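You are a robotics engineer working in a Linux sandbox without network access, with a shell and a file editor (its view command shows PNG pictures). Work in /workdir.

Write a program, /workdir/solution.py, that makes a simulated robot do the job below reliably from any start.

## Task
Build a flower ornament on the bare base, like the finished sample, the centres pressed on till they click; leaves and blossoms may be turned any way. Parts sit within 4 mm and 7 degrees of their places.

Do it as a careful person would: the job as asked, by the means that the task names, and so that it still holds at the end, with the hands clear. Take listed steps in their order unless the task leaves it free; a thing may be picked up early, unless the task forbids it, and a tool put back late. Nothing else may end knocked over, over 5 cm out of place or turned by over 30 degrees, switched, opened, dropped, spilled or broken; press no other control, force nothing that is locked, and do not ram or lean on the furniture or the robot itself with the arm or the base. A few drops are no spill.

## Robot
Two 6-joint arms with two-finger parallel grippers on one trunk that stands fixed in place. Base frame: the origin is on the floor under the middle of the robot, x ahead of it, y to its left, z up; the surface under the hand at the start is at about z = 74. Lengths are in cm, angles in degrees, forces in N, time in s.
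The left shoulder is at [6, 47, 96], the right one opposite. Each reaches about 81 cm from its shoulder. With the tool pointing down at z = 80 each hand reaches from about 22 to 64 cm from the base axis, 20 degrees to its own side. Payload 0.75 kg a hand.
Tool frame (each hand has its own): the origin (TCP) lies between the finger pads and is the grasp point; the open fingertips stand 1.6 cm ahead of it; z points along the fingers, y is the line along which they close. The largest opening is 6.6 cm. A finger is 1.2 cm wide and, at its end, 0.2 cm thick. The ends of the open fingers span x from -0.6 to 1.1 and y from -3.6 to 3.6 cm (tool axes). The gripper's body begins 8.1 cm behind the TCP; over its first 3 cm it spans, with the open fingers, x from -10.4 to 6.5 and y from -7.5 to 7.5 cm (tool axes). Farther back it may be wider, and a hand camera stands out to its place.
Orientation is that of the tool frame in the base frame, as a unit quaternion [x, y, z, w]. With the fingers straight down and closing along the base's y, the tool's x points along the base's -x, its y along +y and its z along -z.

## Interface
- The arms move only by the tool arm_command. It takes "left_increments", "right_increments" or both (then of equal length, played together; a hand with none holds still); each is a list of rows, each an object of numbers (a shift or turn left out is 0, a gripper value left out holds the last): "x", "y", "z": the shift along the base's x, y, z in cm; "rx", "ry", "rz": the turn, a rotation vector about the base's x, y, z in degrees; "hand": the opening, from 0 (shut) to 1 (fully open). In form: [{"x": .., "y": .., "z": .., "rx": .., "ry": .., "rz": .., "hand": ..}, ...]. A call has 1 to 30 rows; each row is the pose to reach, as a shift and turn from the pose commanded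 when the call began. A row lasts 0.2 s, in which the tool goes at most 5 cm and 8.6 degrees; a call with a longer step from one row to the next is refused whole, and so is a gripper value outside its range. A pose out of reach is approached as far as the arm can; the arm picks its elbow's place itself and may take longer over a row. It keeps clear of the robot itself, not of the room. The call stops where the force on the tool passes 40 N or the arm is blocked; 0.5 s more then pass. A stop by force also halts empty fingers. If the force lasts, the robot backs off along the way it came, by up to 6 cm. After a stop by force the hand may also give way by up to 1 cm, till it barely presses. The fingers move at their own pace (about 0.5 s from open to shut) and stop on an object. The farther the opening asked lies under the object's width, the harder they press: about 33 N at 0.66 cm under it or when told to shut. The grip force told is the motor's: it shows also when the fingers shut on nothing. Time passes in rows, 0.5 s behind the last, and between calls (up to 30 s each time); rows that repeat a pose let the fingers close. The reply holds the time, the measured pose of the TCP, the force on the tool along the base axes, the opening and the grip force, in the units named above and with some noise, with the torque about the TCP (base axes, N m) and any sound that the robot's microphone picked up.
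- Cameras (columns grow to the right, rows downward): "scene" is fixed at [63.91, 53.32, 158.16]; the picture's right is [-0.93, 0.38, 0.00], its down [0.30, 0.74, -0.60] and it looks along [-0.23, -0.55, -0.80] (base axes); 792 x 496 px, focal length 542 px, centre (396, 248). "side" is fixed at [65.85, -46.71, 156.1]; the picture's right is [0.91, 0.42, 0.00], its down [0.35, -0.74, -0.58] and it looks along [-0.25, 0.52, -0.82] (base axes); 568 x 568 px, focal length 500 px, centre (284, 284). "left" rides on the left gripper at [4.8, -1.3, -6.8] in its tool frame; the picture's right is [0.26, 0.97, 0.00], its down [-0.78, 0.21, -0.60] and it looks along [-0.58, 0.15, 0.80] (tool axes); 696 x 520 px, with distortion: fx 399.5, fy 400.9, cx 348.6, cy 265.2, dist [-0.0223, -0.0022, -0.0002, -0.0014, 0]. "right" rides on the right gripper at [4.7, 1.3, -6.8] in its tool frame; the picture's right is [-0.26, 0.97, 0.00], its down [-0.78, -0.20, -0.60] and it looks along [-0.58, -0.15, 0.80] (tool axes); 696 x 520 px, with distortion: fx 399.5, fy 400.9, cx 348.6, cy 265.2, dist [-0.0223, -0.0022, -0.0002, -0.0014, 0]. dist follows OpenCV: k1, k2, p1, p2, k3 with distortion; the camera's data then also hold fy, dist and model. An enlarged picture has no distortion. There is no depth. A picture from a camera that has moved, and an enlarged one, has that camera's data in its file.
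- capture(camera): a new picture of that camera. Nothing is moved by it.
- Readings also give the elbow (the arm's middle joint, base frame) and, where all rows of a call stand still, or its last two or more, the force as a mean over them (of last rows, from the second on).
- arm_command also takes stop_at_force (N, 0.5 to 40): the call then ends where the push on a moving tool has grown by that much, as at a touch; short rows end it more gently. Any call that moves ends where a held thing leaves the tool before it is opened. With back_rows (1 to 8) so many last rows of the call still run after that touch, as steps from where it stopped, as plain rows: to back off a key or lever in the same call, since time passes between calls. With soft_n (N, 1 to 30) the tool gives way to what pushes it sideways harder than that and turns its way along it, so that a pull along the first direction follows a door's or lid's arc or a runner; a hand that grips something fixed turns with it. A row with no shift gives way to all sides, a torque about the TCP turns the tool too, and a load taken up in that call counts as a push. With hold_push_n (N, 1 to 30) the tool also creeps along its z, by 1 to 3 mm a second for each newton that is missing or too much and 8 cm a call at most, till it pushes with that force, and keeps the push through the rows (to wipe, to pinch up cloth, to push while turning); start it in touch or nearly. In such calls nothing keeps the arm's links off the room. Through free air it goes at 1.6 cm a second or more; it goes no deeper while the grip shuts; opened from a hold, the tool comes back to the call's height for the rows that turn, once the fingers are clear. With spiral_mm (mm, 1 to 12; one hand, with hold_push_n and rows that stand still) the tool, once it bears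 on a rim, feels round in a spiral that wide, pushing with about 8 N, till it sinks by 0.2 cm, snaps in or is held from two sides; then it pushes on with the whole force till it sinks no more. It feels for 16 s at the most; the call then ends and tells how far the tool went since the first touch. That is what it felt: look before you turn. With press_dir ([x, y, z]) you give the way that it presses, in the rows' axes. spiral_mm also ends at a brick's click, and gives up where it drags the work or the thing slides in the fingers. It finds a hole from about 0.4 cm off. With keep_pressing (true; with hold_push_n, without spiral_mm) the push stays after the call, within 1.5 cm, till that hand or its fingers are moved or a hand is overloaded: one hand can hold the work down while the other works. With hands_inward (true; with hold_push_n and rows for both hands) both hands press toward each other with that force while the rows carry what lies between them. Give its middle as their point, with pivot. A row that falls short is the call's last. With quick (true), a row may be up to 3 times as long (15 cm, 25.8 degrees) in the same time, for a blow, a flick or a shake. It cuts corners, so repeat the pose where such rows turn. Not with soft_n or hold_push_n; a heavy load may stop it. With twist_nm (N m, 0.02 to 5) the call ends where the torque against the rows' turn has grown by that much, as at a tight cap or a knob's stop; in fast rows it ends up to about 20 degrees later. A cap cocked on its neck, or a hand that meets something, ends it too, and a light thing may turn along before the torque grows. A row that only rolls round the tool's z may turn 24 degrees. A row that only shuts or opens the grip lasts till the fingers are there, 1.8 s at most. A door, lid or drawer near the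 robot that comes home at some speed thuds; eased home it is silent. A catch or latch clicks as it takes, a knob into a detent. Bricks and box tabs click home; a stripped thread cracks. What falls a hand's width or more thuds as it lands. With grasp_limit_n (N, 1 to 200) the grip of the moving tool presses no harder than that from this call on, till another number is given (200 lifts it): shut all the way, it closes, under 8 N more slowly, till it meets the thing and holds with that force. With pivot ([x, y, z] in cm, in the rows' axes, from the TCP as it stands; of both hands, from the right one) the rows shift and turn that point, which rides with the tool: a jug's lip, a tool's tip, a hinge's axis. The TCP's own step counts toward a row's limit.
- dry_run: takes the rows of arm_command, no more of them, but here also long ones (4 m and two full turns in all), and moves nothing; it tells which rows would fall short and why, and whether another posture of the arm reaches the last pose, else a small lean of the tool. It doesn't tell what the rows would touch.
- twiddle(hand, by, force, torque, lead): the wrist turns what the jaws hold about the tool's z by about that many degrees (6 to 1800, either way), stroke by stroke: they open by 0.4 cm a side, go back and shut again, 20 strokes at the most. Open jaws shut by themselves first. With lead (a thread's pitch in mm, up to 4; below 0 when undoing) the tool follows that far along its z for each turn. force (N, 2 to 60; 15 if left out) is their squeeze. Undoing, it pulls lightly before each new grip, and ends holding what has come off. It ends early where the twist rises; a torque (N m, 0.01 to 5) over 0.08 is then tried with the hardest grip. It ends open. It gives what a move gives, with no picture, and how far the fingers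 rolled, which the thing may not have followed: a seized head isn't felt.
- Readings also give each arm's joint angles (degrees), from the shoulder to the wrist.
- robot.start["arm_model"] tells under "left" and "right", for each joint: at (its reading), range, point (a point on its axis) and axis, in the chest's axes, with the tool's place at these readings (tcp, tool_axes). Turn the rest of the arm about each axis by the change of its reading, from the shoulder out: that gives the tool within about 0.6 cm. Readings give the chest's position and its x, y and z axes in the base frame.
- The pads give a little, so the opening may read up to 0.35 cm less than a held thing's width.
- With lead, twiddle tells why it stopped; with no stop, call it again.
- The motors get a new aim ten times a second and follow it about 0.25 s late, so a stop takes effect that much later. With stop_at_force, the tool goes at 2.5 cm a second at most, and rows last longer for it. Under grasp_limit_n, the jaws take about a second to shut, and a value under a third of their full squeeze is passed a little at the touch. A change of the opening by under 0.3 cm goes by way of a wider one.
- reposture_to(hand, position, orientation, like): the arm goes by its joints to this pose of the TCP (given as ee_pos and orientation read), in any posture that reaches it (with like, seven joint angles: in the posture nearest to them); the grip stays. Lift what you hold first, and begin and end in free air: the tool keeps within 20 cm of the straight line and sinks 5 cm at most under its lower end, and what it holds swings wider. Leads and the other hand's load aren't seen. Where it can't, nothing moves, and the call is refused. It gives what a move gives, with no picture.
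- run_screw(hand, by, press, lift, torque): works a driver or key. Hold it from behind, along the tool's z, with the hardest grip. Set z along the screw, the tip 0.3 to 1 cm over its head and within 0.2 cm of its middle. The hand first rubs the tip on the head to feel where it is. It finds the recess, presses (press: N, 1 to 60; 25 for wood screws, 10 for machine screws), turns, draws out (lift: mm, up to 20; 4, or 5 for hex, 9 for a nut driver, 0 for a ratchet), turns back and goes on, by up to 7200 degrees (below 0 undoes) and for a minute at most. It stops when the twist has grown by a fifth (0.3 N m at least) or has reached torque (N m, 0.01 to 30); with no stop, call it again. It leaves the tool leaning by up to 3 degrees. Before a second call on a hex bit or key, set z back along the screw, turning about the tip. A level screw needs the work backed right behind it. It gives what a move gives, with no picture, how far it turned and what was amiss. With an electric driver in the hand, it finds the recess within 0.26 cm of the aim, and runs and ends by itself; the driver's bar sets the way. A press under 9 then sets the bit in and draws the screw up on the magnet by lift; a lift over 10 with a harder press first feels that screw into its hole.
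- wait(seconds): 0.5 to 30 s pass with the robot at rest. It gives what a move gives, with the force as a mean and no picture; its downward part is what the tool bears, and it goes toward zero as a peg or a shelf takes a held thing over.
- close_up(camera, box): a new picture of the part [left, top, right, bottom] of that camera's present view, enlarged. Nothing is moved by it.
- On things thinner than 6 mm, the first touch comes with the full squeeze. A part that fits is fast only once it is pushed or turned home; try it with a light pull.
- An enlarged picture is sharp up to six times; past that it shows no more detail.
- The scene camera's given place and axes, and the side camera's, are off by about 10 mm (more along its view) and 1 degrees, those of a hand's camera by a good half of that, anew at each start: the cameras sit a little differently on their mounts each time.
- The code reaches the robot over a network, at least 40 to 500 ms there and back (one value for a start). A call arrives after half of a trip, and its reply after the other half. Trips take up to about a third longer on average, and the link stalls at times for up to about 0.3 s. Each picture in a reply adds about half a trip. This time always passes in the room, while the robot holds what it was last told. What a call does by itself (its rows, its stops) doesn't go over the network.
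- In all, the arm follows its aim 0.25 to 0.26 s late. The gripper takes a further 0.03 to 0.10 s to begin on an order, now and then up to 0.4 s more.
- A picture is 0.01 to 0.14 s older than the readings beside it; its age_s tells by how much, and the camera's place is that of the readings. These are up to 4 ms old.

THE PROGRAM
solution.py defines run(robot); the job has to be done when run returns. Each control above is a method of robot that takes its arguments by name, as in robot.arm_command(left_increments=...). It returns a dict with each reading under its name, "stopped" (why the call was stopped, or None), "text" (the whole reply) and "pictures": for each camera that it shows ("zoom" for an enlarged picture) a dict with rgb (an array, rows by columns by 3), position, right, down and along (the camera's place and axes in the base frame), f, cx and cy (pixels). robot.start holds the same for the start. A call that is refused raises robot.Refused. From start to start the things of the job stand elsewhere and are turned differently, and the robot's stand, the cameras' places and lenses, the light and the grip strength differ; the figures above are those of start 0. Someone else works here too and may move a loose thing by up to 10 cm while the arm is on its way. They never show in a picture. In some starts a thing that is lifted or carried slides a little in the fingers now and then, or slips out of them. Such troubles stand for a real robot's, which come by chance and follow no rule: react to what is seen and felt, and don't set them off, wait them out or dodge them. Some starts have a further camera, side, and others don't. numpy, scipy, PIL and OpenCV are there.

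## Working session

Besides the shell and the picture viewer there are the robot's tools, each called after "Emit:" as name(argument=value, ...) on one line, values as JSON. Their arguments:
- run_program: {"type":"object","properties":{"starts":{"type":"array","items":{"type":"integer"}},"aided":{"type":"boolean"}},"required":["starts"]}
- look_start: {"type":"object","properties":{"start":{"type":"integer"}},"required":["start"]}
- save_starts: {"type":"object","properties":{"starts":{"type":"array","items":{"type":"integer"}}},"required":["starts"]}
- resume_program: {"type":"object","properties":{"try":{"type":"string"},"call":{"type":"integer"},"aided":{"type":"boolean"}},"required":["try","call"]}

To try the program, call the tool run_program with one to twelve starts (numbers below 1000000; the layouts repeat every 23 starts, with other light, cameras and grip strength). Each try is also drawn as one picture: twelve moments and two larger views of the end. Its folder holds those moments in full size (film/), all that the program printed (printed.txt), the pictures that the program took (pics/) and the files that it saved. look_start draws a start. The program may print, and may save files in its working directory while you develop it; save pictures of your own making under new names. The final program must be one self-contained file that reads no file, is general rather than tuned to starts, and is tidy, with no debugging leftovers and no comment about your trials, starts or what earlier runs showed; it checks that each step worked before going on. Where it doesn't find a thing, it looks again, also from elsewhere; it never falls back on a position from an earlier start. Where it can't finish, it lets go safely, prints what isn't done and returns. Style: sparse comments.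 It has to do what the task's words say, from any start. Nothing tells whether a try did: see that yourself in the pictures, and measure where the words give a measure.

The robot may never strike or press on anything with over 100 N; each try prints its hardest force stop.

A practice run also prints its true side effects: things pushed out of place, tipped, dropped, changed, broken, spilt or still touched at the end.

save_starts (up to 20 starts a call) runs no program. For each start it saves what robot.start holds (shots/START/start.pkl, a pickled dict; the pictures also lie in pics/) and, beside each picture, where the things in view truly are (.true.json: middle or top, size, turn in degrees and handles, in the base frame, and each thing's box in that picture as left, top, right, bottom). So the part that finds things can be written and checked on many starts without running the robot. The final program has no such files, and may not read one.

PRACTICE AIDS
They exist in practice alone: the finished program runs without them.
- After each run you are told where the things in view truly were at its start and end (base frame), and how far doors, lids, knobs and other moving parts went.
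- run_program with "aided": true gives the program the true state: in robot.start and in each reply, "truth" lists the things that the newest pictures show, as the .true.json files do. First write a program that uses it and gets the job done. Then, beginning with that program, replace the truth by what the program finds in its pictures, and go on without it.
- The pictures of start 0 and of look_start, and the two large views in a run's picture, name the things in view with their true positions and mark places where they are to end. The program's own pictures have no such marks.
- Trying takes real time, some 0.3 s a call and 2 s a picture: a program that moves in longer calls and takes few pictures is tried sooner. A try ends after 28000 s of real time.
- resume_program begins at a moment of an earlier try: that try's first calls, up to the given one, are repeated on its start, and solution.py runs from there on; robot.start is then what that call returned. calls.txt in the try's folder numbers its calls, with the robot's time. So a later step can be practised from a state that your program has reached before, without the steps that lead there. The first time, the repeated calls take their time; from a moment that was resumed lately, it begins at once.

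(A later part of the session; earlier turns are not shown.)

```bash
cd /workdir && cat src/55_bench.py
```

```text
# ---------------------------------------------------------------- what is on the table

SURE = 0.8
KIT = {**{("blossom", colour, None): 1 for _, _, colour in FLOWERS}, **{("heart", colour, None): 1 for _, colour in HEARTS},
       ("leaf", "green", None): len(FLOWERS), ("centre", "yellow", None): len(FLOWERS), **{("stem", "green", n): 1 for n in LENGTHS}}


class Bench:
    """The cameras, the arms, and all that is known of the things on the table."""

    def __init__(self, robot):
        self.robot, self.lenses = robot, robot.start["pictures"]
        self.arms = [Arm(robot, hand) for hand in HANDS]
        self.gain = {name: white_balance(picture) for name, picture in self.lenses.items()}
        self.fixed = {name: Body(camera_pose(p), doubt(1.2, 1.2)) for name, p in self.lenses.items() if name not in HANDS}
        self.lookouts = {arm: lookouts(arm) for arm in self.arms}
        self.base, self.rack, self.stand = None, None, Body(pose([0, 0, 77.3]), shape=STAND)
        self.pegs, self.sample, self.parts, self.slots = [], [], [], {}
        # spots examined in this search; places where a close look found nothing; where parts fell; where one was missed last
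        self.tried, self.misses, self.falls, self.last_seen = [], [], [], None
        self.setbacks = []

    def other(self, arm):
        return self.arms[arm is self.arms[0]]

    def loose(self):
        return [part for part in self.parts if part.parent is None]

    def things(self):
        return [body for body in (self.stand, self.base, self.rack) if body] + self.pegs + self.sample + self.parts

    def setback(self, part, arm, tool):
        """How much it counts against this pose of the tool that like ones have failed on the part."""
        return sum(0.9 * np.exp(-(angle_between(tool[:3, 1], then[:3, 1]) / 18) ** 2) for sort, who, then in self.setbacks
                   if sort == part.sort and who is arm and flat(tool[:3, 3] - then[:3, 3]) < 3.5)

    def look(self, eye, points=None):
        """A view from an arm or from a fixed camera, enlarged on these points."""
        riding = isinstance(eye, Arm)
        name = eye.hand if riding else eye
        lens = self.lenses[name]
        size = np.array(lens["rgb"].shape[1::-1])
        low, width = np.zeros(2), size
        if points is not None:
            local = apply(inverse(eye.T @ eye.mount if riding else self.fixed[eye].T), points)
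            uv = [lens["cx"], lens["cy"]] + lens["f"] * local[:, :2] / np.maximum(local[:, 2:], 1)
            uv = np.clip(uv, 0, size)
            width = np.clip((np.ptp(uv, axis=0) / size).max(), 1 / 6, 1) * size
            low = np.clip((uv.min(0) + uv.max(0) - width) / 2, 0, size - width)
        picture = self.robot.close_up(camera=name, box=[int(v) for v in (*low, *(low + width))])["pictures"]["zoom"]
        blockers = self.blockers()
        return View(picture, Body(eye.mount, None, eye.frame) if riding else self.fixed[eye], self.gain[name], blockers)

    def blockers(self):
        arms = [body for arm in self.arms for body in arm.bodies()]
        return arms + [Twin(body) if any(body is arm.held for arm in self.arms) else body for body in self.things()]

    # moving

    def room(self, arm, opening=None, without=(), alone=False, other_also_at=(), finished=False):
        other, bodies = self.other(arm), self.things() + (ornament(self.base.T)[1:] if finished else [])
        bodies = [body for body in bodies if body is not arm.held and body not in without]
        balls = np.zeros((0, 4)) if alone else np.vstack([arm_balls(other, q, 1.0) for q in (other.joints, *other_also_at)])
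        load = None if arm.held is None or arm.held in without else arm.held.shape.balls.copy()
        if load is not None:
            load[:, :3] = apply(arm.held.local, load[:, :3])
        return Room(arm, bodies, balls, arm.opening if opening is None else opening, load)

    def travel(self, arm, joints, opening=None):
        """Takes an arm to a posture, clear of all things; the other arm makes way if it has to."""
        self.make_way(arm, [joints])
        for attempt in range(2):
            way = self.room(arm, max(arm.opening, opening or 0)).route(arm.joints, joints)
            if way is not None:
                arm.follow([q for via in way for q in (via, via)] + [joints], opening, rest=2)
                return
            if attempt == 0:
                self.park(self.other(arm))
        raise Failed("no free way")

    def make_way(self, arm, postures):
        """Parks the other arm if it stands near one of these postures."""
        other = self.other(arm)
        mine, others = np.vstack([arm_balls(arm, q, 0) for q in postures]), arm_balls(other, other.joints, 0)
        if (np.linalg.norm(mine[:, None, :3] - others[:, :3], axis=2) - mine[:, 3:] - others[:, 3]).min() < 2.5:
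            self.park(other)

    def park(self, arm):
        home = rest_posture(arm)
        if np.abs(arm.joints - home).max() > 0.15:
            way = self.room(arm).route(arm.joints, home)
            if way is None:
                raise Failed("no free way")
            arm.follow([q for via in way for q in (via, via)] + [home])

    # finding the base, and learning the arms' errors from it

    def fit_slab(self, eye, guess):
        """A slab of the base's size, fitted to an enlarged view."""
        view = self.look(eye, apply(guess, BASE.cloud * [1.3, 1.8, 1]))
        view.camera, view.blockers = Body(view.camera.T), []
        slab = Body(guess, doubt((2, 2, 0.05 if self.base else 1), (0.2, 0.2, 6) if self.base else (1.2, 1.2, 6)), None, BASE, "clay")
        scan(view, slab, 3, range(-9, 10, 3))
        fit([(view, slab)], (1, 0.6, 0.4, 0.25, 0.15))
        return view, slab

    def find_base(self, views):
        """Tells the bare base from the sample by its flowers, and its front from its back by its holes."""
        about, slabs = pose(R=yawed(180)), []
        for eye, wide in views:
            for guess in slab_guesses(wide):
                view, slab = self.fit_slab(eye, guess)
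                flowers, T = max(((bloom(wide, T), T) for T in (slab.T, slab.T @ about)), key=lambda pair: pair[0])
                if flowers < 0.3:
                    slab.local = slab.prior = max(slab.T, slab.T @ about, key=lambda T: hole_darkness(view, T))
                    fit([(view, slab)], (0.25, 0.15, 0.1))
                    T = slab.T
                share, length = agreement(view, slab)
                slabs.append((share * min(length, 80), flowers, on_table(T)))
                log("slab", eye if isinstance(eye, str) else eye.hand, T[:3, 3], heading(T[:3, 0]), share, length, flowers)  #D
        slabs.sort(key=lambda slab: -slab[0])
        sample = next((T for score, flowers, T in slabs if flowers >= 0.3 and score > 12), None)
        if sample is not None:
            self.sample = ornament(sample)
        bare = [T for score, flowers, T in slabs if flowers < 0.3 and score > 32
                and (sample is None or flat(T[:3, 3] - sample[:3, 3]) > 9)]
        return bare[0] if bare else None

    def check_base(self):
        """Finds the base again if it no longer is where it was."""
        found = []
        for name in self.fixed:
            near = [T for T in slab_guesses(self.look(name)) if flat(T[:3, 3] - self.base.T[:3, 3]) < 13]
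            for T in near:
                view, slab = self.fit_slab(name, T if T[:3, 0] @ self.base.T[:3, 0] > 0 else T @ pose(R=yawed(180)))
                found.append((np.prod(agreement(view, slab)) - np.prod(agreement(view, self.base)), on_table(slab.T)))
        log("check base", [(gain, difference(self.base.T, T)) for gain, T in found])  #D
        for gain, T in sorted(found, key=lambda pair: -pair[0])[:1]:
            if gain > 20 and np.abs(apply(T, BASE.cloud) - apply(self.base.T, BASE.cloud)).max() > 0.6:
                self.set_base(T)

    def set_base(self, T):
        if self.base is None:
            self.base = Body(T, None, None, BASE, "clay")
            self.pegs = [Body(pose([*peg, BASE_TOP]), None, self.base, PEG, "wood") for peg, _ in HEARTS]
        self.base.local, self.base.prior = T.copy(), T.copy()

    def register(self, view, covariance, radius):
        """Fits the view's camera to the base; tells whether the base was well seen."""
        camera, view.camera = view.camera, Body(view.camera.T, covariance)
        base = Body(self.base.T, None, None, BASE, "clay")
        blockers, view.blockers = view.blockers, [b for b in view.blockers if b is not self.base]
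        if camera.parent:
            view.blockers = [Body(inverse(camera.local), None, view.camera, b.shape) for b in blockers if b.parent is camera.parent]
        scan(view, base, radius)
        fit([(view, base)], (1.2, 0.8, 0.5, 0.3, 0.15, 0.08, 0.05))
        share, length = agreement(view, base)
        log("  register", share, length)  #D
        view.blockers = blockers
        if share < 0.6 or length < 25:
            view.camera = camera
        return view.camera is not camera

    def calibrate(self):
        """Shows the base to each hand camera from many postures; gives those views."""
        calibration, views = Calibration(self.arms, self.base.T), []
        for arm in self.arms:
            pictures, good = [], 0
            for joints in base_lookouts(self.lookouts[arm], self.base.T):
                self.travel(arm, joints)
                view = self.look(arm)
                pictures.append(view.picture)
                views.append((view, arm, arm.read, arm.q))
                if self.register(view, doubt(2, 4), 6 if good < 3 else 2.5):
                    calibration.add_view(arm, view.camera)
                    good += 1
                view.cache.clear()
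                if len(pictures) % 4 == 0:
                    share, camera = fit_fingers(arm, pictures, arm.opening)
                    log("  fingers", share)  #D
                    if share > 0.5:
                        calibration.add_fingers(arm, camera)
                if good:
                    calibration.solve()
                    self.set_base(calibration.base)
                if good >= 7 and len(pictures) % 4 == 0 and arm in calibration.fingers:
                    break
            log("fix", np.degrees(arm.fix[:10]), arm.fix[10:13], np.degrees(arm.fix[13:]))  #D
            self.park(arm)
            if good < 4:
                raise Failed(f"the {arm.hand} camera did not make out the base")
        for view, arm, read, q in views:
            frame = Body(arm.true(read, q))
            view.camera, view.blockers = Body(arm.mount, None, frame), [Body(np.eye(4), None, frame, gripper(arm.opening))]
        return [view for view, *_ in views]

    # finding the loose parts

    def floor(self, place):
        """The height of what a part would lie on at a place; None on the sample."""
        if self.sample and covers(self.sample[0], place, 0.5):
            return None
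        return TABLE + BASE_TOP * any(covers(block, place) for block in (self.base, self.rack) if block)

    def has_fallen(self, sort, place):
        return any(what == sort and (sort[0] == "stem" or flat(where - place) < 30) for what, where in self.falls)

    def rivals(self, sort, place):
        """The known parts that a find at a place would have to be instead of."""
        return [p for p in self.loose() if flat(p.middle - place) < 1.6 + 0.5 * p.shape.radius
                and (p.sort == sort or not (p.length or self.has_fallen(sort, place)))]

    def lacking(self, least=SURE):
        """The sorts of the kit that are not all known as surely as this."""
        return [sort for sort, count in KIT.items() if count > sum(p.sort == sort and (p.score > least or bool(p.parent)) for p in self.parts)]

    def plain(self, view):
        """The view with its camera held fast, and only the arms and the tall things in its way."""
        view = copy.copy(view)
        view.camera = Body(view.camera.T)
        low = [p for p in self.loose() if not p.length or p.fallen]
        view.blockers = [b for b in view.blockers if b.shape.balls.size == 0] + [b for b in self.things() if b not in low]
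        return view

    def poses_at(self, view, sort, spot):
        """How a part that shows at a spot may lie: flat on the table or, after a fall, anyhow and on the base or the rack too."""
        kind, _, length = sort
        shape, fallen, uv = SHAPES[length or kind], self.has_fallen(sort, spot[:3, 3]), view.project(spot[:3, 3] + 0.7 * UP)[0]
        poses = []
        for R, level in itertools.product(attitudes(kind), (TABLE, TABLE + BASE_TOP)) if fallen else [(np.eye(3), TABLE)]:
            R = spot[:3, :3] @ R
            middle = view.on_plane(uv, apply(resting(shape, level * UP, R), shape.middle)[2])
            if self.floor(middle) == level and not hidden(view, None, middle[None])[0]:
                poses.append(resting(shape, np.r_[middle[:2], level], R))
        return poses

    def examine(self, view, sort, poses):
        part = recognise(view, sort, poses)
        part.score *= 0.75 ** sum(what == sort and flat(where - part.middle) < 1 for what, where in self.misses)
        part.fallen = self.has_fallen(sort, part.middle)
        return part

    def detect(self, view):
        """Adds the lacking parts that a view shows lying."""
        view = self.plain(view)
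        for sort in self.lacking():
            for spot in spots_of(view, *sort) if sort[0] != "stem" or sort in dict(self.falls) else ():
                place = spot[:3, 3]
                px = view.f / view.project(place)[1]
                tried = sum(what == sort and flat(where - place) < 1.5 and px < 1.4 * then for what, where, then in self.tried)
                poses = self.poses_at(view, sort, spot) if tried < 3 and all(p.score <= SURE for p in self.rivals(sort, place)) else []
                if poses:
                    self.tried.append((sort, place, px))
                    part = self.examine(view, sort, poses)
                    near = self.rivals(sort, part.middle)
                    if part.score > max([0.5] + [p.score for p in near]):
                        self.parts = [p for p in self.parts if p not in near] + [part]
        view.cache.clear()

    def confirm(self):
        """Takes a closer look at the doubtful parts, and drops those that are more than the kit has."""
        for part in [p for p in self.loose() if not p.length and p.score <= SURE and p.sort in self.lacking()]:
            place, scores = part.middle, []
            for eye in self.fixed:
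                if part.score <= SURE and not hidden(View(self.lenses[eye], self.fixed[eye], 1, self.blockers()), part, place[None])[0]:
                    view = self.plain(self.look(eye, place + corners(-4 * np.ones(3), 4 * np.ones(3))))
                    closer = self.examine(view, part.sort, [part.T])
                    show("confirm", view, [closer])  #D
                    scores.append(closer.score)
                    part.score = max(scores)
        for sort, count in KIT.items():
            ranked = sorted((p for p in self.parts if p.sort == sort), key=lambda p: -p.score - bool(p.parent))
            self.parts = [p for p in self.parts if p not in ranked[count:] and (p.score > 0.4 or p.parent)]

    def detect_stems(self, views):
        """Adds the stems that the views show standing, in the rack or in the base."""
        lengths = [n for n in LENGTHS if not any(p.length == n and p.parent for p in self.parts)]
        found = []
        for spot in stem_spots(views):
            if self.floor(spot) is None or any(p.length and p.parent and flat(p.T[:3, 3] - spot) < 2.5 for p in self.parts):
                continue
            best = [copy.copy(view) for view in views_round(views, spot)]
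            for view in best:
                view.camera = Body(view.camera.T, doubt(0.1, 0.1))
                view.blockers = [Body(pose(spot), shape=SOCKET), self.base] + [b for b in view.blockers if b.shape.balls.size == 0]
            for length in lengths if best else ():
                stem = Part("stem", "green", length, pose(spot + FOOT * UP))
                fit([(view, stem) for view in best], (0.5, 0.3, 0.2, 0.1))
                stem.score = sum(mean_agreement(best, stem, around)[0] for around in (None, apply(stem.T, length * UP))) / 2
                log("  stem", spot, length, stem.T[:2, 3], stem.score, len(best))  #D
                found += [stem] * (stem.score > 0.45)
            for view in best:
                view.cache.clear()
        stems, known = [], [p for p in self.loose() if p.length]
        for stem in sorted(found, key=lambda s: -s.score) + known:
            if not any(p.length == stem.length or flat(p.middle - stem.middle) < 2.5 for p in stems):
                stems.append(stem)
        self.parts = [p for p in self.parts if p not in known] + stems
        self.place_rack([p for p in stems if p in found and not covers(self.base, p.middle)])

    def find_stems(self, views):
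        """Where these views leave a stem in doubt, the hands look at it from more sides."""
        self.detect_stems(views)
        doubtful = [p.T[:3, 3] for p in self.loose() if p.length and not p.fallen and p.score < SURE]
        if doubtful:
            place, options = np.mean(doubtful, 0), []
            for arm in self.arms:
                room = self.room(arm, alone=True)
                for joints, camera in self.lookouts[arm]:
                    seen, far = in_sight(camera, place + corners(np.array([-3, -3, 2]), np.array([3, 3, 15])))
                    if seen.all() and room.clearance(joints) > 3:
                        options.append((1 / far.mean(), heading(place - camera[:3, 3]), (arm, joints)))
            for arm, joints in varied(options, 4):
                self.travel(arm, joints)
                views = views + [self.look(arm)]
            self.detect_stems(views)

    def place_rack(self, stems):
        """The rack is known by the stems that stand in it."""
        places = np.reshape([p.T[:3, 3] for p in stems], (-1, 3))
        shifts = [apply(inverse(self.rack.T), p.T[:3, 3]) - self.slots[p.length] for p in stems if p.length in self.slots]
        if len(stems) > max(1, len(self.slots)) or len(stems) == len(LENGTHS):
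            along = heading(places[0] - max(places, key=lambda p: flat(p - places[0])))
            self.rack = Body(on_table(pose(places.mean(0), yawed(along))), shape=RACK)
            self.slots = {p.length: apply(inverse(self.rack.T), p.T[:3, 3]) for p in stems}
        elif len(shifts) > 1 and np.ptp(shifts, axis=0).max() < 2:
            self.rack.local = on_table(self.rack.T @ pose(np.mean(shifts, 0)))

    def tiles(self, near):
        """Enlarged views that together cover the table, as far as the fixed cameras see it."""
        for x, y in sorted(itertools.product((32, 61), (-28, 0, 28)), key=lambda tile: flat(tile - near[:2])):
            for name in self.fixed:
                yield self.look(name, np.array([(x + i * 18, y + j * 17.5, TABLE) for i in (-1, 1) for j in (-1, 1)]))

    def sweep(self, near):
        """Views of the hand cameras that cover the table twice over, beginning around a place."""
        spots = table_grid(2.5, 72).reshape(-1, 3) + UP
        spots = spots[np.abs(spots[:, 1]) < 44]
        worth = 0.15 + np.exp(-(np.linalg.norm(spots - near, axis=1) / 14) ** 2)
        options = [(arm, joints, *in_sight(camera, spots)) for arm in self.arms for joints, camera in self.lookouts[arm]]
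        for _ in range(16):
            gains = [worth @ (seen * ramp(far, 55, 32)) for _, _, seen, far in options]
            arm, joints, seen, far = options.pop(int(np.argmax(gains)))
            if self.room(arm, alone=True).clearance(joints) > 3:
                self.travel(arm, joints)
                view = self.look(arm)
                worth[seen & (far < 45) & ~hidden(view, None, spots)] *= 0.2
                yield view

    def search(self, near, found):
        """Looks over the table, with the fixed cameras and then from the hands, till what is wanted is found."""
        self.tried = []
        for arm in self.arms:
            self.park(arm)
        if any(kind == "stem" for kind, _, _ in self.lacking(0)):
            views = [self.look(name) for name in self.fixed] + list(itertools.islice(self.sweep(near), 6))
            self.find_stems(views)
            for view in views:
                self.detect(view)
        for view in () if found() else itertools.chain(self.tiles(near), self.sweep(near)):
            self.detect(view)
            if found():
                break
        for arm in self.arms:
            self.park(arm)
        self.confirm()

    def complete(self):
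        return not self.lacking(0) and all(kind == "stem" for kind, _, _ in self.lacking(0.7))

    def survey(self):
        for arm in self.arms:
            self.park(arm)
        wide = [(name, self.look(name)) for name in self.fixed]
        T = self.find_base(wide)
        for arm in self.arms * 2:
            if T is None:
                self.travel(arm, base_lookouts(self.lookouts[arm], pose([50, 0, TABLE]))[1 + len(wide)])
                wide.append((arm, self.look(arm)))
                T = self.find_base(wide[-1:])
                self.park(arm)
        if T is None:
            raise Failed("the bare base was not found")
        self.set_base(T)
        views = self.calibrate()
        for name in self.fixed:
            view = self.look(name, apply(self.base.T, BASE.cloud * [1.4, 2, 1]))
            if self.register(view, doubt(1.2, 1.2), 5):
                self.fixed[name].local = view.camera.T
        self.find_stems(views + [view for eye, view in wide if eye in self.fixed])
        for view in views:
            self.detect(view)
        for arm in self.arms:
            self.park(arm)
        self.confirm()
        if not self.complete():
            self.search(self.base.T[:3, 3], self.complete)


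def ornament(T):
    """The bodies of a finished ornament at this pose."""
    bodies = [Body(T, shape=BASE)] + [Body(T @ pose([*peg, BASE_TOP]), shape=SHAPES["heart"]) for peg, _ in HEARTS]
    for hole, length, _ in FLOWERS:
        bodies.append(Body(T @ pose([*hole, FOOT]), shape=SHAPES[length]))
        bodies += [Body(T @ pose([*hole, FOOT + length - down]), shape=SHAPES[kind])
                   for kind, down in (("blossom", COLLAR), ("blossom", SHOULDER), ("centre", SHOULDER - BLOSSOM_HEIGHT))]
    return bodies


def lookouts(arm):
    """Postures high over the table, each with its camera's pose."""
    found = []
    for far, side, height, tilt, turned in itertools.product(range(26, 70, 8), range(-10, 101, 12), (97, 104), (-20, 0, 20, 40), (-35, 0, 35)):
        azimuth = arm.kin.side * side
        place = arm.kin.shoulder * [1, 1, 0] + far * toward(azimuth) + height * UP
        if place[0] < 18 or place[0] > 60 or abs(place[1]) > 45:
            continue
        T = pose(place, tool_axes(azimuth + turned, tilt))
        joints = arm.kin.solve(T)
        if ease(arm.kin, joints) > -1.2:
            found.append((joints, T @ arm.mount))
    return found


def in_sight(camera, points):
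    """Which points a hand camera shows, clear of its own hand, and how far off they are."""
    local = apply(inverse(camera), points)
    x, y = (local[..., k] / np.maximum(local[..., 2], 0.1) for k in (0, 1))
    return (np.abs(x) < 0.82) & (y > -0.6) & (y < 0.1), np.linalg.norm(local, axis=-1)


def base_lookouts(postures, base):
    """Postures that show the base and differ as much as they can, in batches of four that are quick to visit."""
    points, pool = apply(base, BASE.cloud), []
    for joints, camera in postures:
        seen, far = in_sight(camera, points)
        if seen.mean() > 0.7 and far.mean() < 46:
            pool.append(joints)
    chosen = [min(pool, key=lambda q: np.abs(q - np.mean(pool, 0)).sum())]
    while len(chosen) < 12:
        chosen.append(max(pool, key=lambda q: min(np.linalg.norm((q - c) * [2, 2, 2, 1, 1, 0.5]) for c in chosen)))
    tour = chosen[:1]
    for batch in (chosen[1:8], chosen[8:]):
        while batch:
            tour.append(batch.pop(int(np.argmin([np.abs(q - tour[-1]).max() for q in batch]))))
    return tour
```

```bash
cd /workdir && cat src/60_planning.py; cat devtail.py
```

```text
# ---------------------------------------------------------------- choosing how to hold and to place

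PAD = np.array([0.55, 0, 1.35])
FINGER_ENDS = np.array([(0.92, 0, 1.66), (-0.08, 0, 1.66)])
NEVER = -50.0
Way = collections.namedtuple("Way", "merit arm hold tilt to")
Drag = collections.namedtuple("Drag", "merit arm along tilt shift")


def ranked(ways):
    return sorted((way for way in ways if way.merit > NEVER), key=lambda way: -way.merit)


def best_merit(ways):
    return max([NEVER] + [way.merit for way in ways])


class Seat:
    """A place for a part: its pose on the base, on a stem's seat or on the table, how far it slides on, and how far in a close fit."""

    def __init__(self, kind, colour, on, local, travel, length=None):
        self.kind, self.colour, self.on, self.local, self.travel, self.length = kind, colour, on, local, travel, length
        self.part, self.after, self.firm, self.turns = None, None, False, kind != "heart" and on is not None
        self.rim = travel - SHOULDER * (kind == "leaf" and on is not None)

    @property
    def host(self):
        return self.on.part if isinstance(self.on, Seat) else self.on

    @property
    def T(self):
        return self.local if self.on is None else (self.host or self.on).T @ self.local

    def takes(self, part):
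        return part.seat is None and part.sort == (self.kind, self.colour, self.length)

    def __str__(self):
        if isinstance(self.on, Seat):
            return f"the {self.kind} on {self.on}"
        return f"the {self.length} cm stem" if self.length else f"the {self.colour} {self.kind}"


def seats_on(base):
    seats = [Seat("heart", colour, base, pose([*peg, BASE_TOP]), PEG_TOP - BASE_TOP) for peg, colour in HEARTS]
    for hole, length, colour in FLOWERS:
        stem = Seat("stem", "green", base, pose([*hole, FOOT]), BASE_TOP - FOOT, length)
        seats += [stem, Seat("leaf", "green", stem, pose([0, 0, length - COLLAR]), COLLAR),
                  Seat("blossom", colour, stem, pose([0, 0, length - SHOULDER]), SHOULDER),
                  Seat("centre", "yellow", stem, pose([0, 0, length - SHOULDER + BLOSSOM_HEIGHT]), SHOULDER - BLOSSOM_HEIGHT)]
        for before, seat in zip(seats[-4:], seats[-3:]):
            seat.after = before
    return seats


def holds(part):
    """Ways to take hold: the direction of approach in the part's frame, where along it the pads touch, and a merit."""
    if part.kind == "blossom":
        return [(36 * k, 0.57 * (-1) ** k, 0.0) for k in range(10)]
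    if part.kind == "leaf":
        askew = {0: 0.0, 14: -0.15, 27: -0.7, 40: -1.3, 55: -2.2, 70: -2.2, 90: -1.5}
        return sorted({((end + side * off) % 360, 0.0, askew[off]) for end in (0, 180) for side in (1, -1) for off in askew})
    if part.kind == "heart":
        lobes = [(end + 11 * k, 0.64 * np.sign(end), -0.6 * abs(k)) for end in (90, -90) for k in range(-2, 3)]
        flanks = [(along + 14 * k, -0.39 * np.sign(along), -0.8 * abs(k)) for along in (42, 138, -42, -138) for k in (0, 1, -1)]
        return lobes + flanks + [(along, -0.7 * np.sign(along), -2.0) for along in (16, 164, -16, -164)]
    return [(along, 0.0, 0.0) for along in range(0, 360, 12)]


def tilts(part, finely=False):
    """How the fingers may lean against the part's axis, each with its merit."""
    best, span, usual = (40, 45, (15, 27, 38, 47, 55, 63, 72, 82)) if part.length else (24, 24, (0, 10, 19, 26, 32, 37, 42, 48))
    return [(tilt, -min(2.0, ((tilt - best) / span) ** 2)) for tilt in (range(-8, 86, 4 if part.awry else 1) if finely else usual)]


def grasp(part, hold, tilt, high=1.0):
    """The tool's pose in the part's frame, and the width between the fingers; leaning fingers may grip high, to clear more."""
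    along, at, _ = hold
    R = tool_axes(along, tilt)
    if part.length:
        return pose((part.length - 3.7) * UP - R @ PAD, R), 1.17
    across = np.vstack(part.shape.pieces) @ R[:, 1]
    at += 0.3 * ramp(tilt, 5, 35) if part.kind == "leaf" else 0.12 * ramp(tilt, 30, 42)
    place = at * toward(along) + (across.max() + across.min()) / 2 * R[:, 1] - R @ PAD
    low, more = {"centre": (0.38, 0.12 + 0.22 * ramp(tilt, 41, 45)), "heart": (0.35, 0.23), "blossom": (0.25, 0.2), "leaf": (0.16, 0.1)}[part.kind]
    place[2] = low + more * high * (part.kind == "centre" or ramp(tilt, 33, 41)) - (FINGER_ENDS @ R[2]).min()
    return pose(place, R), float(np.ptp(across))


def hook(part, along, tilt):
    """The tool's pose in the part's frame, with a corner of the shut fingertips in its hole."""
    R = tool_axes(along, tilt)
    return pose(part.shape.holes[0].mean(0) - 0.3 * UP - R @ FINGER_ENDS[0], R)


def opening_for(width):
    return min(6.6, width + 1.4)


def merit(room, T, near=None):
    """How good a pose is to work in: 0 at best, under NEVER where it will not do."""
    joints = room.arm.kin.solve(T, near)
    comfort = ease(room.arm.kin, joints)
    if comfort < NEVER:
        return comfort
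    gap = room.clearance(joints, working=True)
    return -99.0 if gap < -0.15 else comfort - 2.5 * ramp(gap, 1.3, 0.1) ** 2 - 4 * ramp(gap, 0.1, -0.15)


def lookout_over(room, T):
    """A posture back from a grasp, from which the hand camera shows the part and the way to it is free."""
    along, kin = toward(heading(T[:3, 1]) - 90), room.arm.kin
    slope, near = np.degrees(np.arctan2(-T[2, 2], T[:3, 2] @ along)) - 36, kin.solve(T)
    for more, far in ((22, 7.5), (36, 7.5), (10, 7.5), (48, 7.5), (30, 5.0), (55, 5.0)):
        rise = np.radians(slope + more)
        back = far * (np.sin(rise) * UP - np.cos(rise) * along)
        path = (kin.solve(shifted(T, share * back + (1 - share) * 2.2 * UP), near) for share in (1, 0.66, 0.33))
        if all(ease(kin, joints, 0) > NEVER and room.clearance(joints) > least for joints, least in zip(path, (0.8, 0.4, 0.2))):
            return kin.solve(shifted(T, back), near)


class Planner:
    """Weighs the ways in which one part can be taken to its seat."""

    def __init__(self, bench, part, seat):
        self.bench, self.part, self.seat = bench, part, seat
        self.rooms, self.grasps = {}, {}

    def grasp(self, hold, tilt):
        if (hold, tilt) not in self.grasps:
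            self.grasps[hold, tilt] = grasp(self.part, hold, tilt)
        return self.grasps[hold, tilt]

    def room(self, arm, width, seat=None, finished=False):
        key = (arm, round(width, 1), seat if seat and seat.on else None, finished)
        if key not in self.rooms:
            without = [self.part] + own_bodies(self.bench, seat)
            self.rooms[key] = self.bench.room(arm, opening_for(width), without, alone=True, finished=finished)
        return self.rooms[key]

    def taking(self, arm, hold, tilt, T, finished):
        """The merit of a hold on the part at a pose, as things stand or with the ornament finished."""
        inside, width = self.grasp(hold, tilt)
        room = self.room(arm, width, None, finished)
        value = merit(room, T @ inside)
        if value > NEVER:
            value = min(value, *(merit(room, shifted(T @ inside, up * UP)) for up in (1.5, 3)))
        if value < NEVER or lookout_over(room, T @ inside) is None:
            return -99.0
        return value - self.bench.setback(self.part, arm, T @ inside) - 4 * abs((T @ inside)[2, 1])

    def putting(self, arm, hold, tilt, seat):
        inside, width = self.grasp(hold, tilt)
        return placement(self.room(arm, width, seat), inside, seat)[0]

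    def takings(self, finished=False, finely=False):
        """For each arm and tilt, the best few holds on the part where it is; the best of all first."""
        ways = []
        for arm, (tilt, liking) in itertools.product(self.bench.arms, tilts(self.part, finely or self.part.awry)):
            found = [(self.taking(arm, hold, tilt, self.part.T, finished) + hold[2] + liking, hold) for hold in holds(self.part)]
            ways += [Way(value, arm, hold, tilt, None) for value, hold in sorted(found, reverse=True)[:6 if self.part.kind == "heart" else 1]]
        return ranked(ways) if best_merit(ways) > -4.5 or finely or finished or self.part.awry else self.takings(finely=True)

    def direct(self, takings):
        return ranked(Way(way.merit + self.putting(way.arm, way.hold, way.tilt, self.seat), *way[1:4], self.seat) for way in takings)

    def ways(self, to_seat=True):
        """Ways to the seat, or to a stop on the way there; the best first."""
        takings = self.takings()
        ways = self.direct(takings) if to_seat else []
        if best_merit(ways) > -3.2:
            return ways
        return (self.drags(best_merit(takings)) if best_merit(takings) < -3.2 else []) or ranked(ways + self.relays(takings))

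    def drags(self, to_beat):
        """Ways to draw the part along the table by its hole, to where it is easier to take."""
        part, ways = self.part, []
        if not part.shape.holes or part.awry or part.T[2, 3] > TABLE + 1:
            return ways
        place, others = part.T[:3, 3], balls_of([body for body in self.bench.things() if body is not part])
        nearest = min(self.bench.arms, key=lambda arm: flat(place - arm.kin.shoulder))
        for veer, far in itertools.product(range(-60, 61, 30), (2.0, 3.5, 5.0)):
            shift = -far * toward(radial(nearest, place) + veer)
            if segment_distance(others[:, :3] * [1, 1, 0], place * [1, 1, 0], (place + shift) * [1, 1, 0]).min() < part.shape.radius + 1.2:
                continue
            hooks = ranked(self.hooking(arm, radial(arm, place) + side - heading(part.T[:3, 0]), tilt, shift) for arm in self.bench.arms
                           for side, tilt in itertools.product(range(-24, 25, 12), range(26, 55, 2)))
            then = max(self.taking(arm, hold, tilt, shifted(part.T, shift), False) + hold[2] + liking for arm in self.bench.arms
                       for tilt, liking in tilts(part) for hold in holds(part)) if hooks else NEVER
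            ways += [way._replace(merit=then + 0.3 * way.merit) for way in hooks[:1] if then + 0.3 * way.merit > to_beat]
        return ranked(ways)

    def hooking(self, arm, along, tilt, shift):
        room, tool = self.room(arm, 0.0), self.part.T @ hook(self.part, along, tilt)
        value = min(merit(room, shifted(tool, step)) for step in (0 * UP, 3 * UP, shift / 2, shift, shift + 3 * UP))
        if value > NEVER and lookout_over(room, tool) is None:
            value = -99.0
        return Drag(value - self.bench.setback(self.part, arm, tool), arm, along, tilt, shift)

    def relays(self, takings):
        last = ranked(Way(self.putting(arm, hold, tilt, self.seat) + hold[2] + liking, arm, hold, tilt, self.seat) for arm in self.bench.arms
                      for tilt, liking in tilts(self.part) for hold in holds(self.part)[:1 if self.seat.turns else None])[:4]
        ways = []
        for stop in self.stops() if last and takings else ():
            there = ranked(Way(way.merit + self.putting(way.arm, way.hold, way.tilt, stop), *way[1:4], stop) for way in takings[:10])
            if there:
                on = max(way.merit + self.taking(way.arm, hold, way.tilt, stop.T, stop.on is None) + hold[2] * self.seat.turns
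                         for way in last for hold in (holds(self.part) if self.seat.turns else [way.hold]))
                ways.append(there[0]._replace(merit=0.6 * (there[0].merit + on) - 2.2 if on > NEVER else on))
        return ranked(ways)

    def stops(self):
        """Places to put the part down on the way: empty holes for a stem, free spots on the table for the others."""
        bench, part = self.bench, self.part
        if part.length:
            stems = [p.T[:3, 3] for p in bench.parts if p.length]
            stops = [Seat("stem", "green", bench.base, pose([*hole, FOOT]), BASE_TOP - FOOT, part.length) for hole, n, _ in FLOWERS if n != part.length]
            return [stop for stop in stops if min(flat(stop.T[:3, 3] - at) for at in stems) > 2]
        turns = {"heart": range(0, 360, 20), "leaf": range(0, 180, 15), "blossom": (0, 12, 24), "centre": (0,)}[part.kind]
        stops = [Seat(part.kind, part.colour, None, pose(spot, yawed(yaw)), 0.0) for spot in free_spots(bench, part) for yaw in turns]
        for stop in stops:
            stop.turns = part.kind == "centre"
        return stops


def free_spots(bench, part, count=6):
    """The roomiest places on the table for a part, handy to both arms."""
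    balls = balls_of([body for body in bench.things() if body is not part])
    grid = table_grid(1.0).reshape(-1, 3)
    grid = np.array([p for p in grid if 22 < p[0] < 58 and abs(p[1]) < 25 and bench.floor(p) == TABLE])
    gap = np.array([(np.linalg.norm(balls[:, :2] - spot[:2], axis=1) - balls[:, 3]).min() for spot in grid]) - min(part.shape.radius, 3)
    worth = np.where(gap > min(1, gap.max() - 1), np.minimum(gap, 3.5) - 0.1 * np.linalg.norm((grid[:, :2] - [30, 0]) * [0.7, 1], axis=1), -99)
    spots = []
    while len(spots) < count and worth.max() > NEVER:
        spots.append(grid[np.argmax(worth)])
        worth[np.linalg.norm(grid - spots[-1], axis=1) < 7] = -99
    return spots


def own_bodies(bench, seat):
    """What the fingers straddle or just clear, by design, when they work at a seat."""
    if seat is None or seat.on is None:
        return []
    if seat.kind == "heart":
        return [min(bench.pegs, key=lambda peg: flat(peg.T[:3, 3] - seat.T[:3, 3]))]
    return [p for p in bench.parts if p is seat.host or (p.parent is seat.host and seat.host is not bench.base and seat.host)]


def placement(room, inside, seat):
    """The merit of the best turn for a part on its seat, and that turn; inside is the tool's pose in the part's frame."""
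    T, best = seat.T, (-99.0, 0.0)
    natural = radial(room.arm, T[:3, 3]) + 90 - heading((T @ inside)[:3, 1])
    for yaw in natural + np.arange(-72, 73, 9) if seat.turns else (0.0,):
        tool = T @ pose(R=yawed(yaw)) @ inside
        value = merit(room, tool)
        if value > best[0]:
            near = room.arm.kin.solve(tool)
            value = min([value] + [merit(room, shifted(tool, up * UP), near) for up in (seat.travel / 2 + 0.5, seat.travel + 2)])
            best = max(best, (value, yaw))
    return best


# ---- development only
import pickle, time, traceback
np.set_printoptions(precision=2, suppress=True, linewidth=200)
_LOG = None
_STATE = dict(calls=0, time=0.0, pic=0)
def log(*a):
    global _LOG
    if _LOG is None: _LOG = open('log.txt', 'w')
    print('[%d %.0f]' % (_STATE['calls'], _STATE['time']), *[('%.2f' % x if isinstance(x, (float, np.floating)) else x) for x in a], file=_LOG, flush=True)
def draw(view, bodies, scale=1):
    im = np.clip(view.picture['rgb'] * view.gain * 255, 0, 255).astype(np.uint8)[..., ::-1].copy()
    if scale != 1: im = cv2.resize(im, None, fx=scale, fy=scale, interpolation=cv2.INTER_CUBIC)
    for b in bodies:
        P, uv, n, h = outline(view, b, 5.0)
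        for u, k in zip(uv, h): cv2.circle(im, tuple(np.round(((u + .5) * scale - .5) * 16).astype(int).tolist()), 13, (0, 255, 255) if k else (255, 255, 0), -1, cv2.LINE_AA, 4)
    return im
def show(tag, view, bodies):
    import os
    os.makedirs('dbg', exist_ok=True)
    _STATE['pic'] += 1
    cv2.imwrite('dbg/%04d_%03d_%s.jpg' % (_STATE['calls'], _STATE['pic'], tag), draw(view, bodies), [1, 88])
class Recorder:
    def __init__(self, robot):
        self._r, self.start, self.Refused = robot, robot.start, robot.Refused
        self._f = open('rec.pkl', 'wb'); pickle.dump(robot.start, self._f)
    def __getattr__(self, name):
        def call(**kw):
            r = getattr(self._r, name)(**kw)
            _STATE['calls'] += 1; _STATE['time'] = r.get('time', _STATE['time']); _STATE['last'] = r
            if r.get('truth'): _STATE['truth'] = r['truth']
            slim = dict(r, pictures={k: dict(p, rgb=None) for k, p in r.get('pictures', {}).items()})
            pickle.dump((name, kw, slim), self._f); self._f.flush()
            return r
        return call
_run = run
def run(robot):
    t = time.process_time()
    try: _run(Recorder(robot))
    except Exception: log(traceback.format_exc()); print(traceback.format_exc()[-600:])
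    log('cpu', time.process_time() - t)
```

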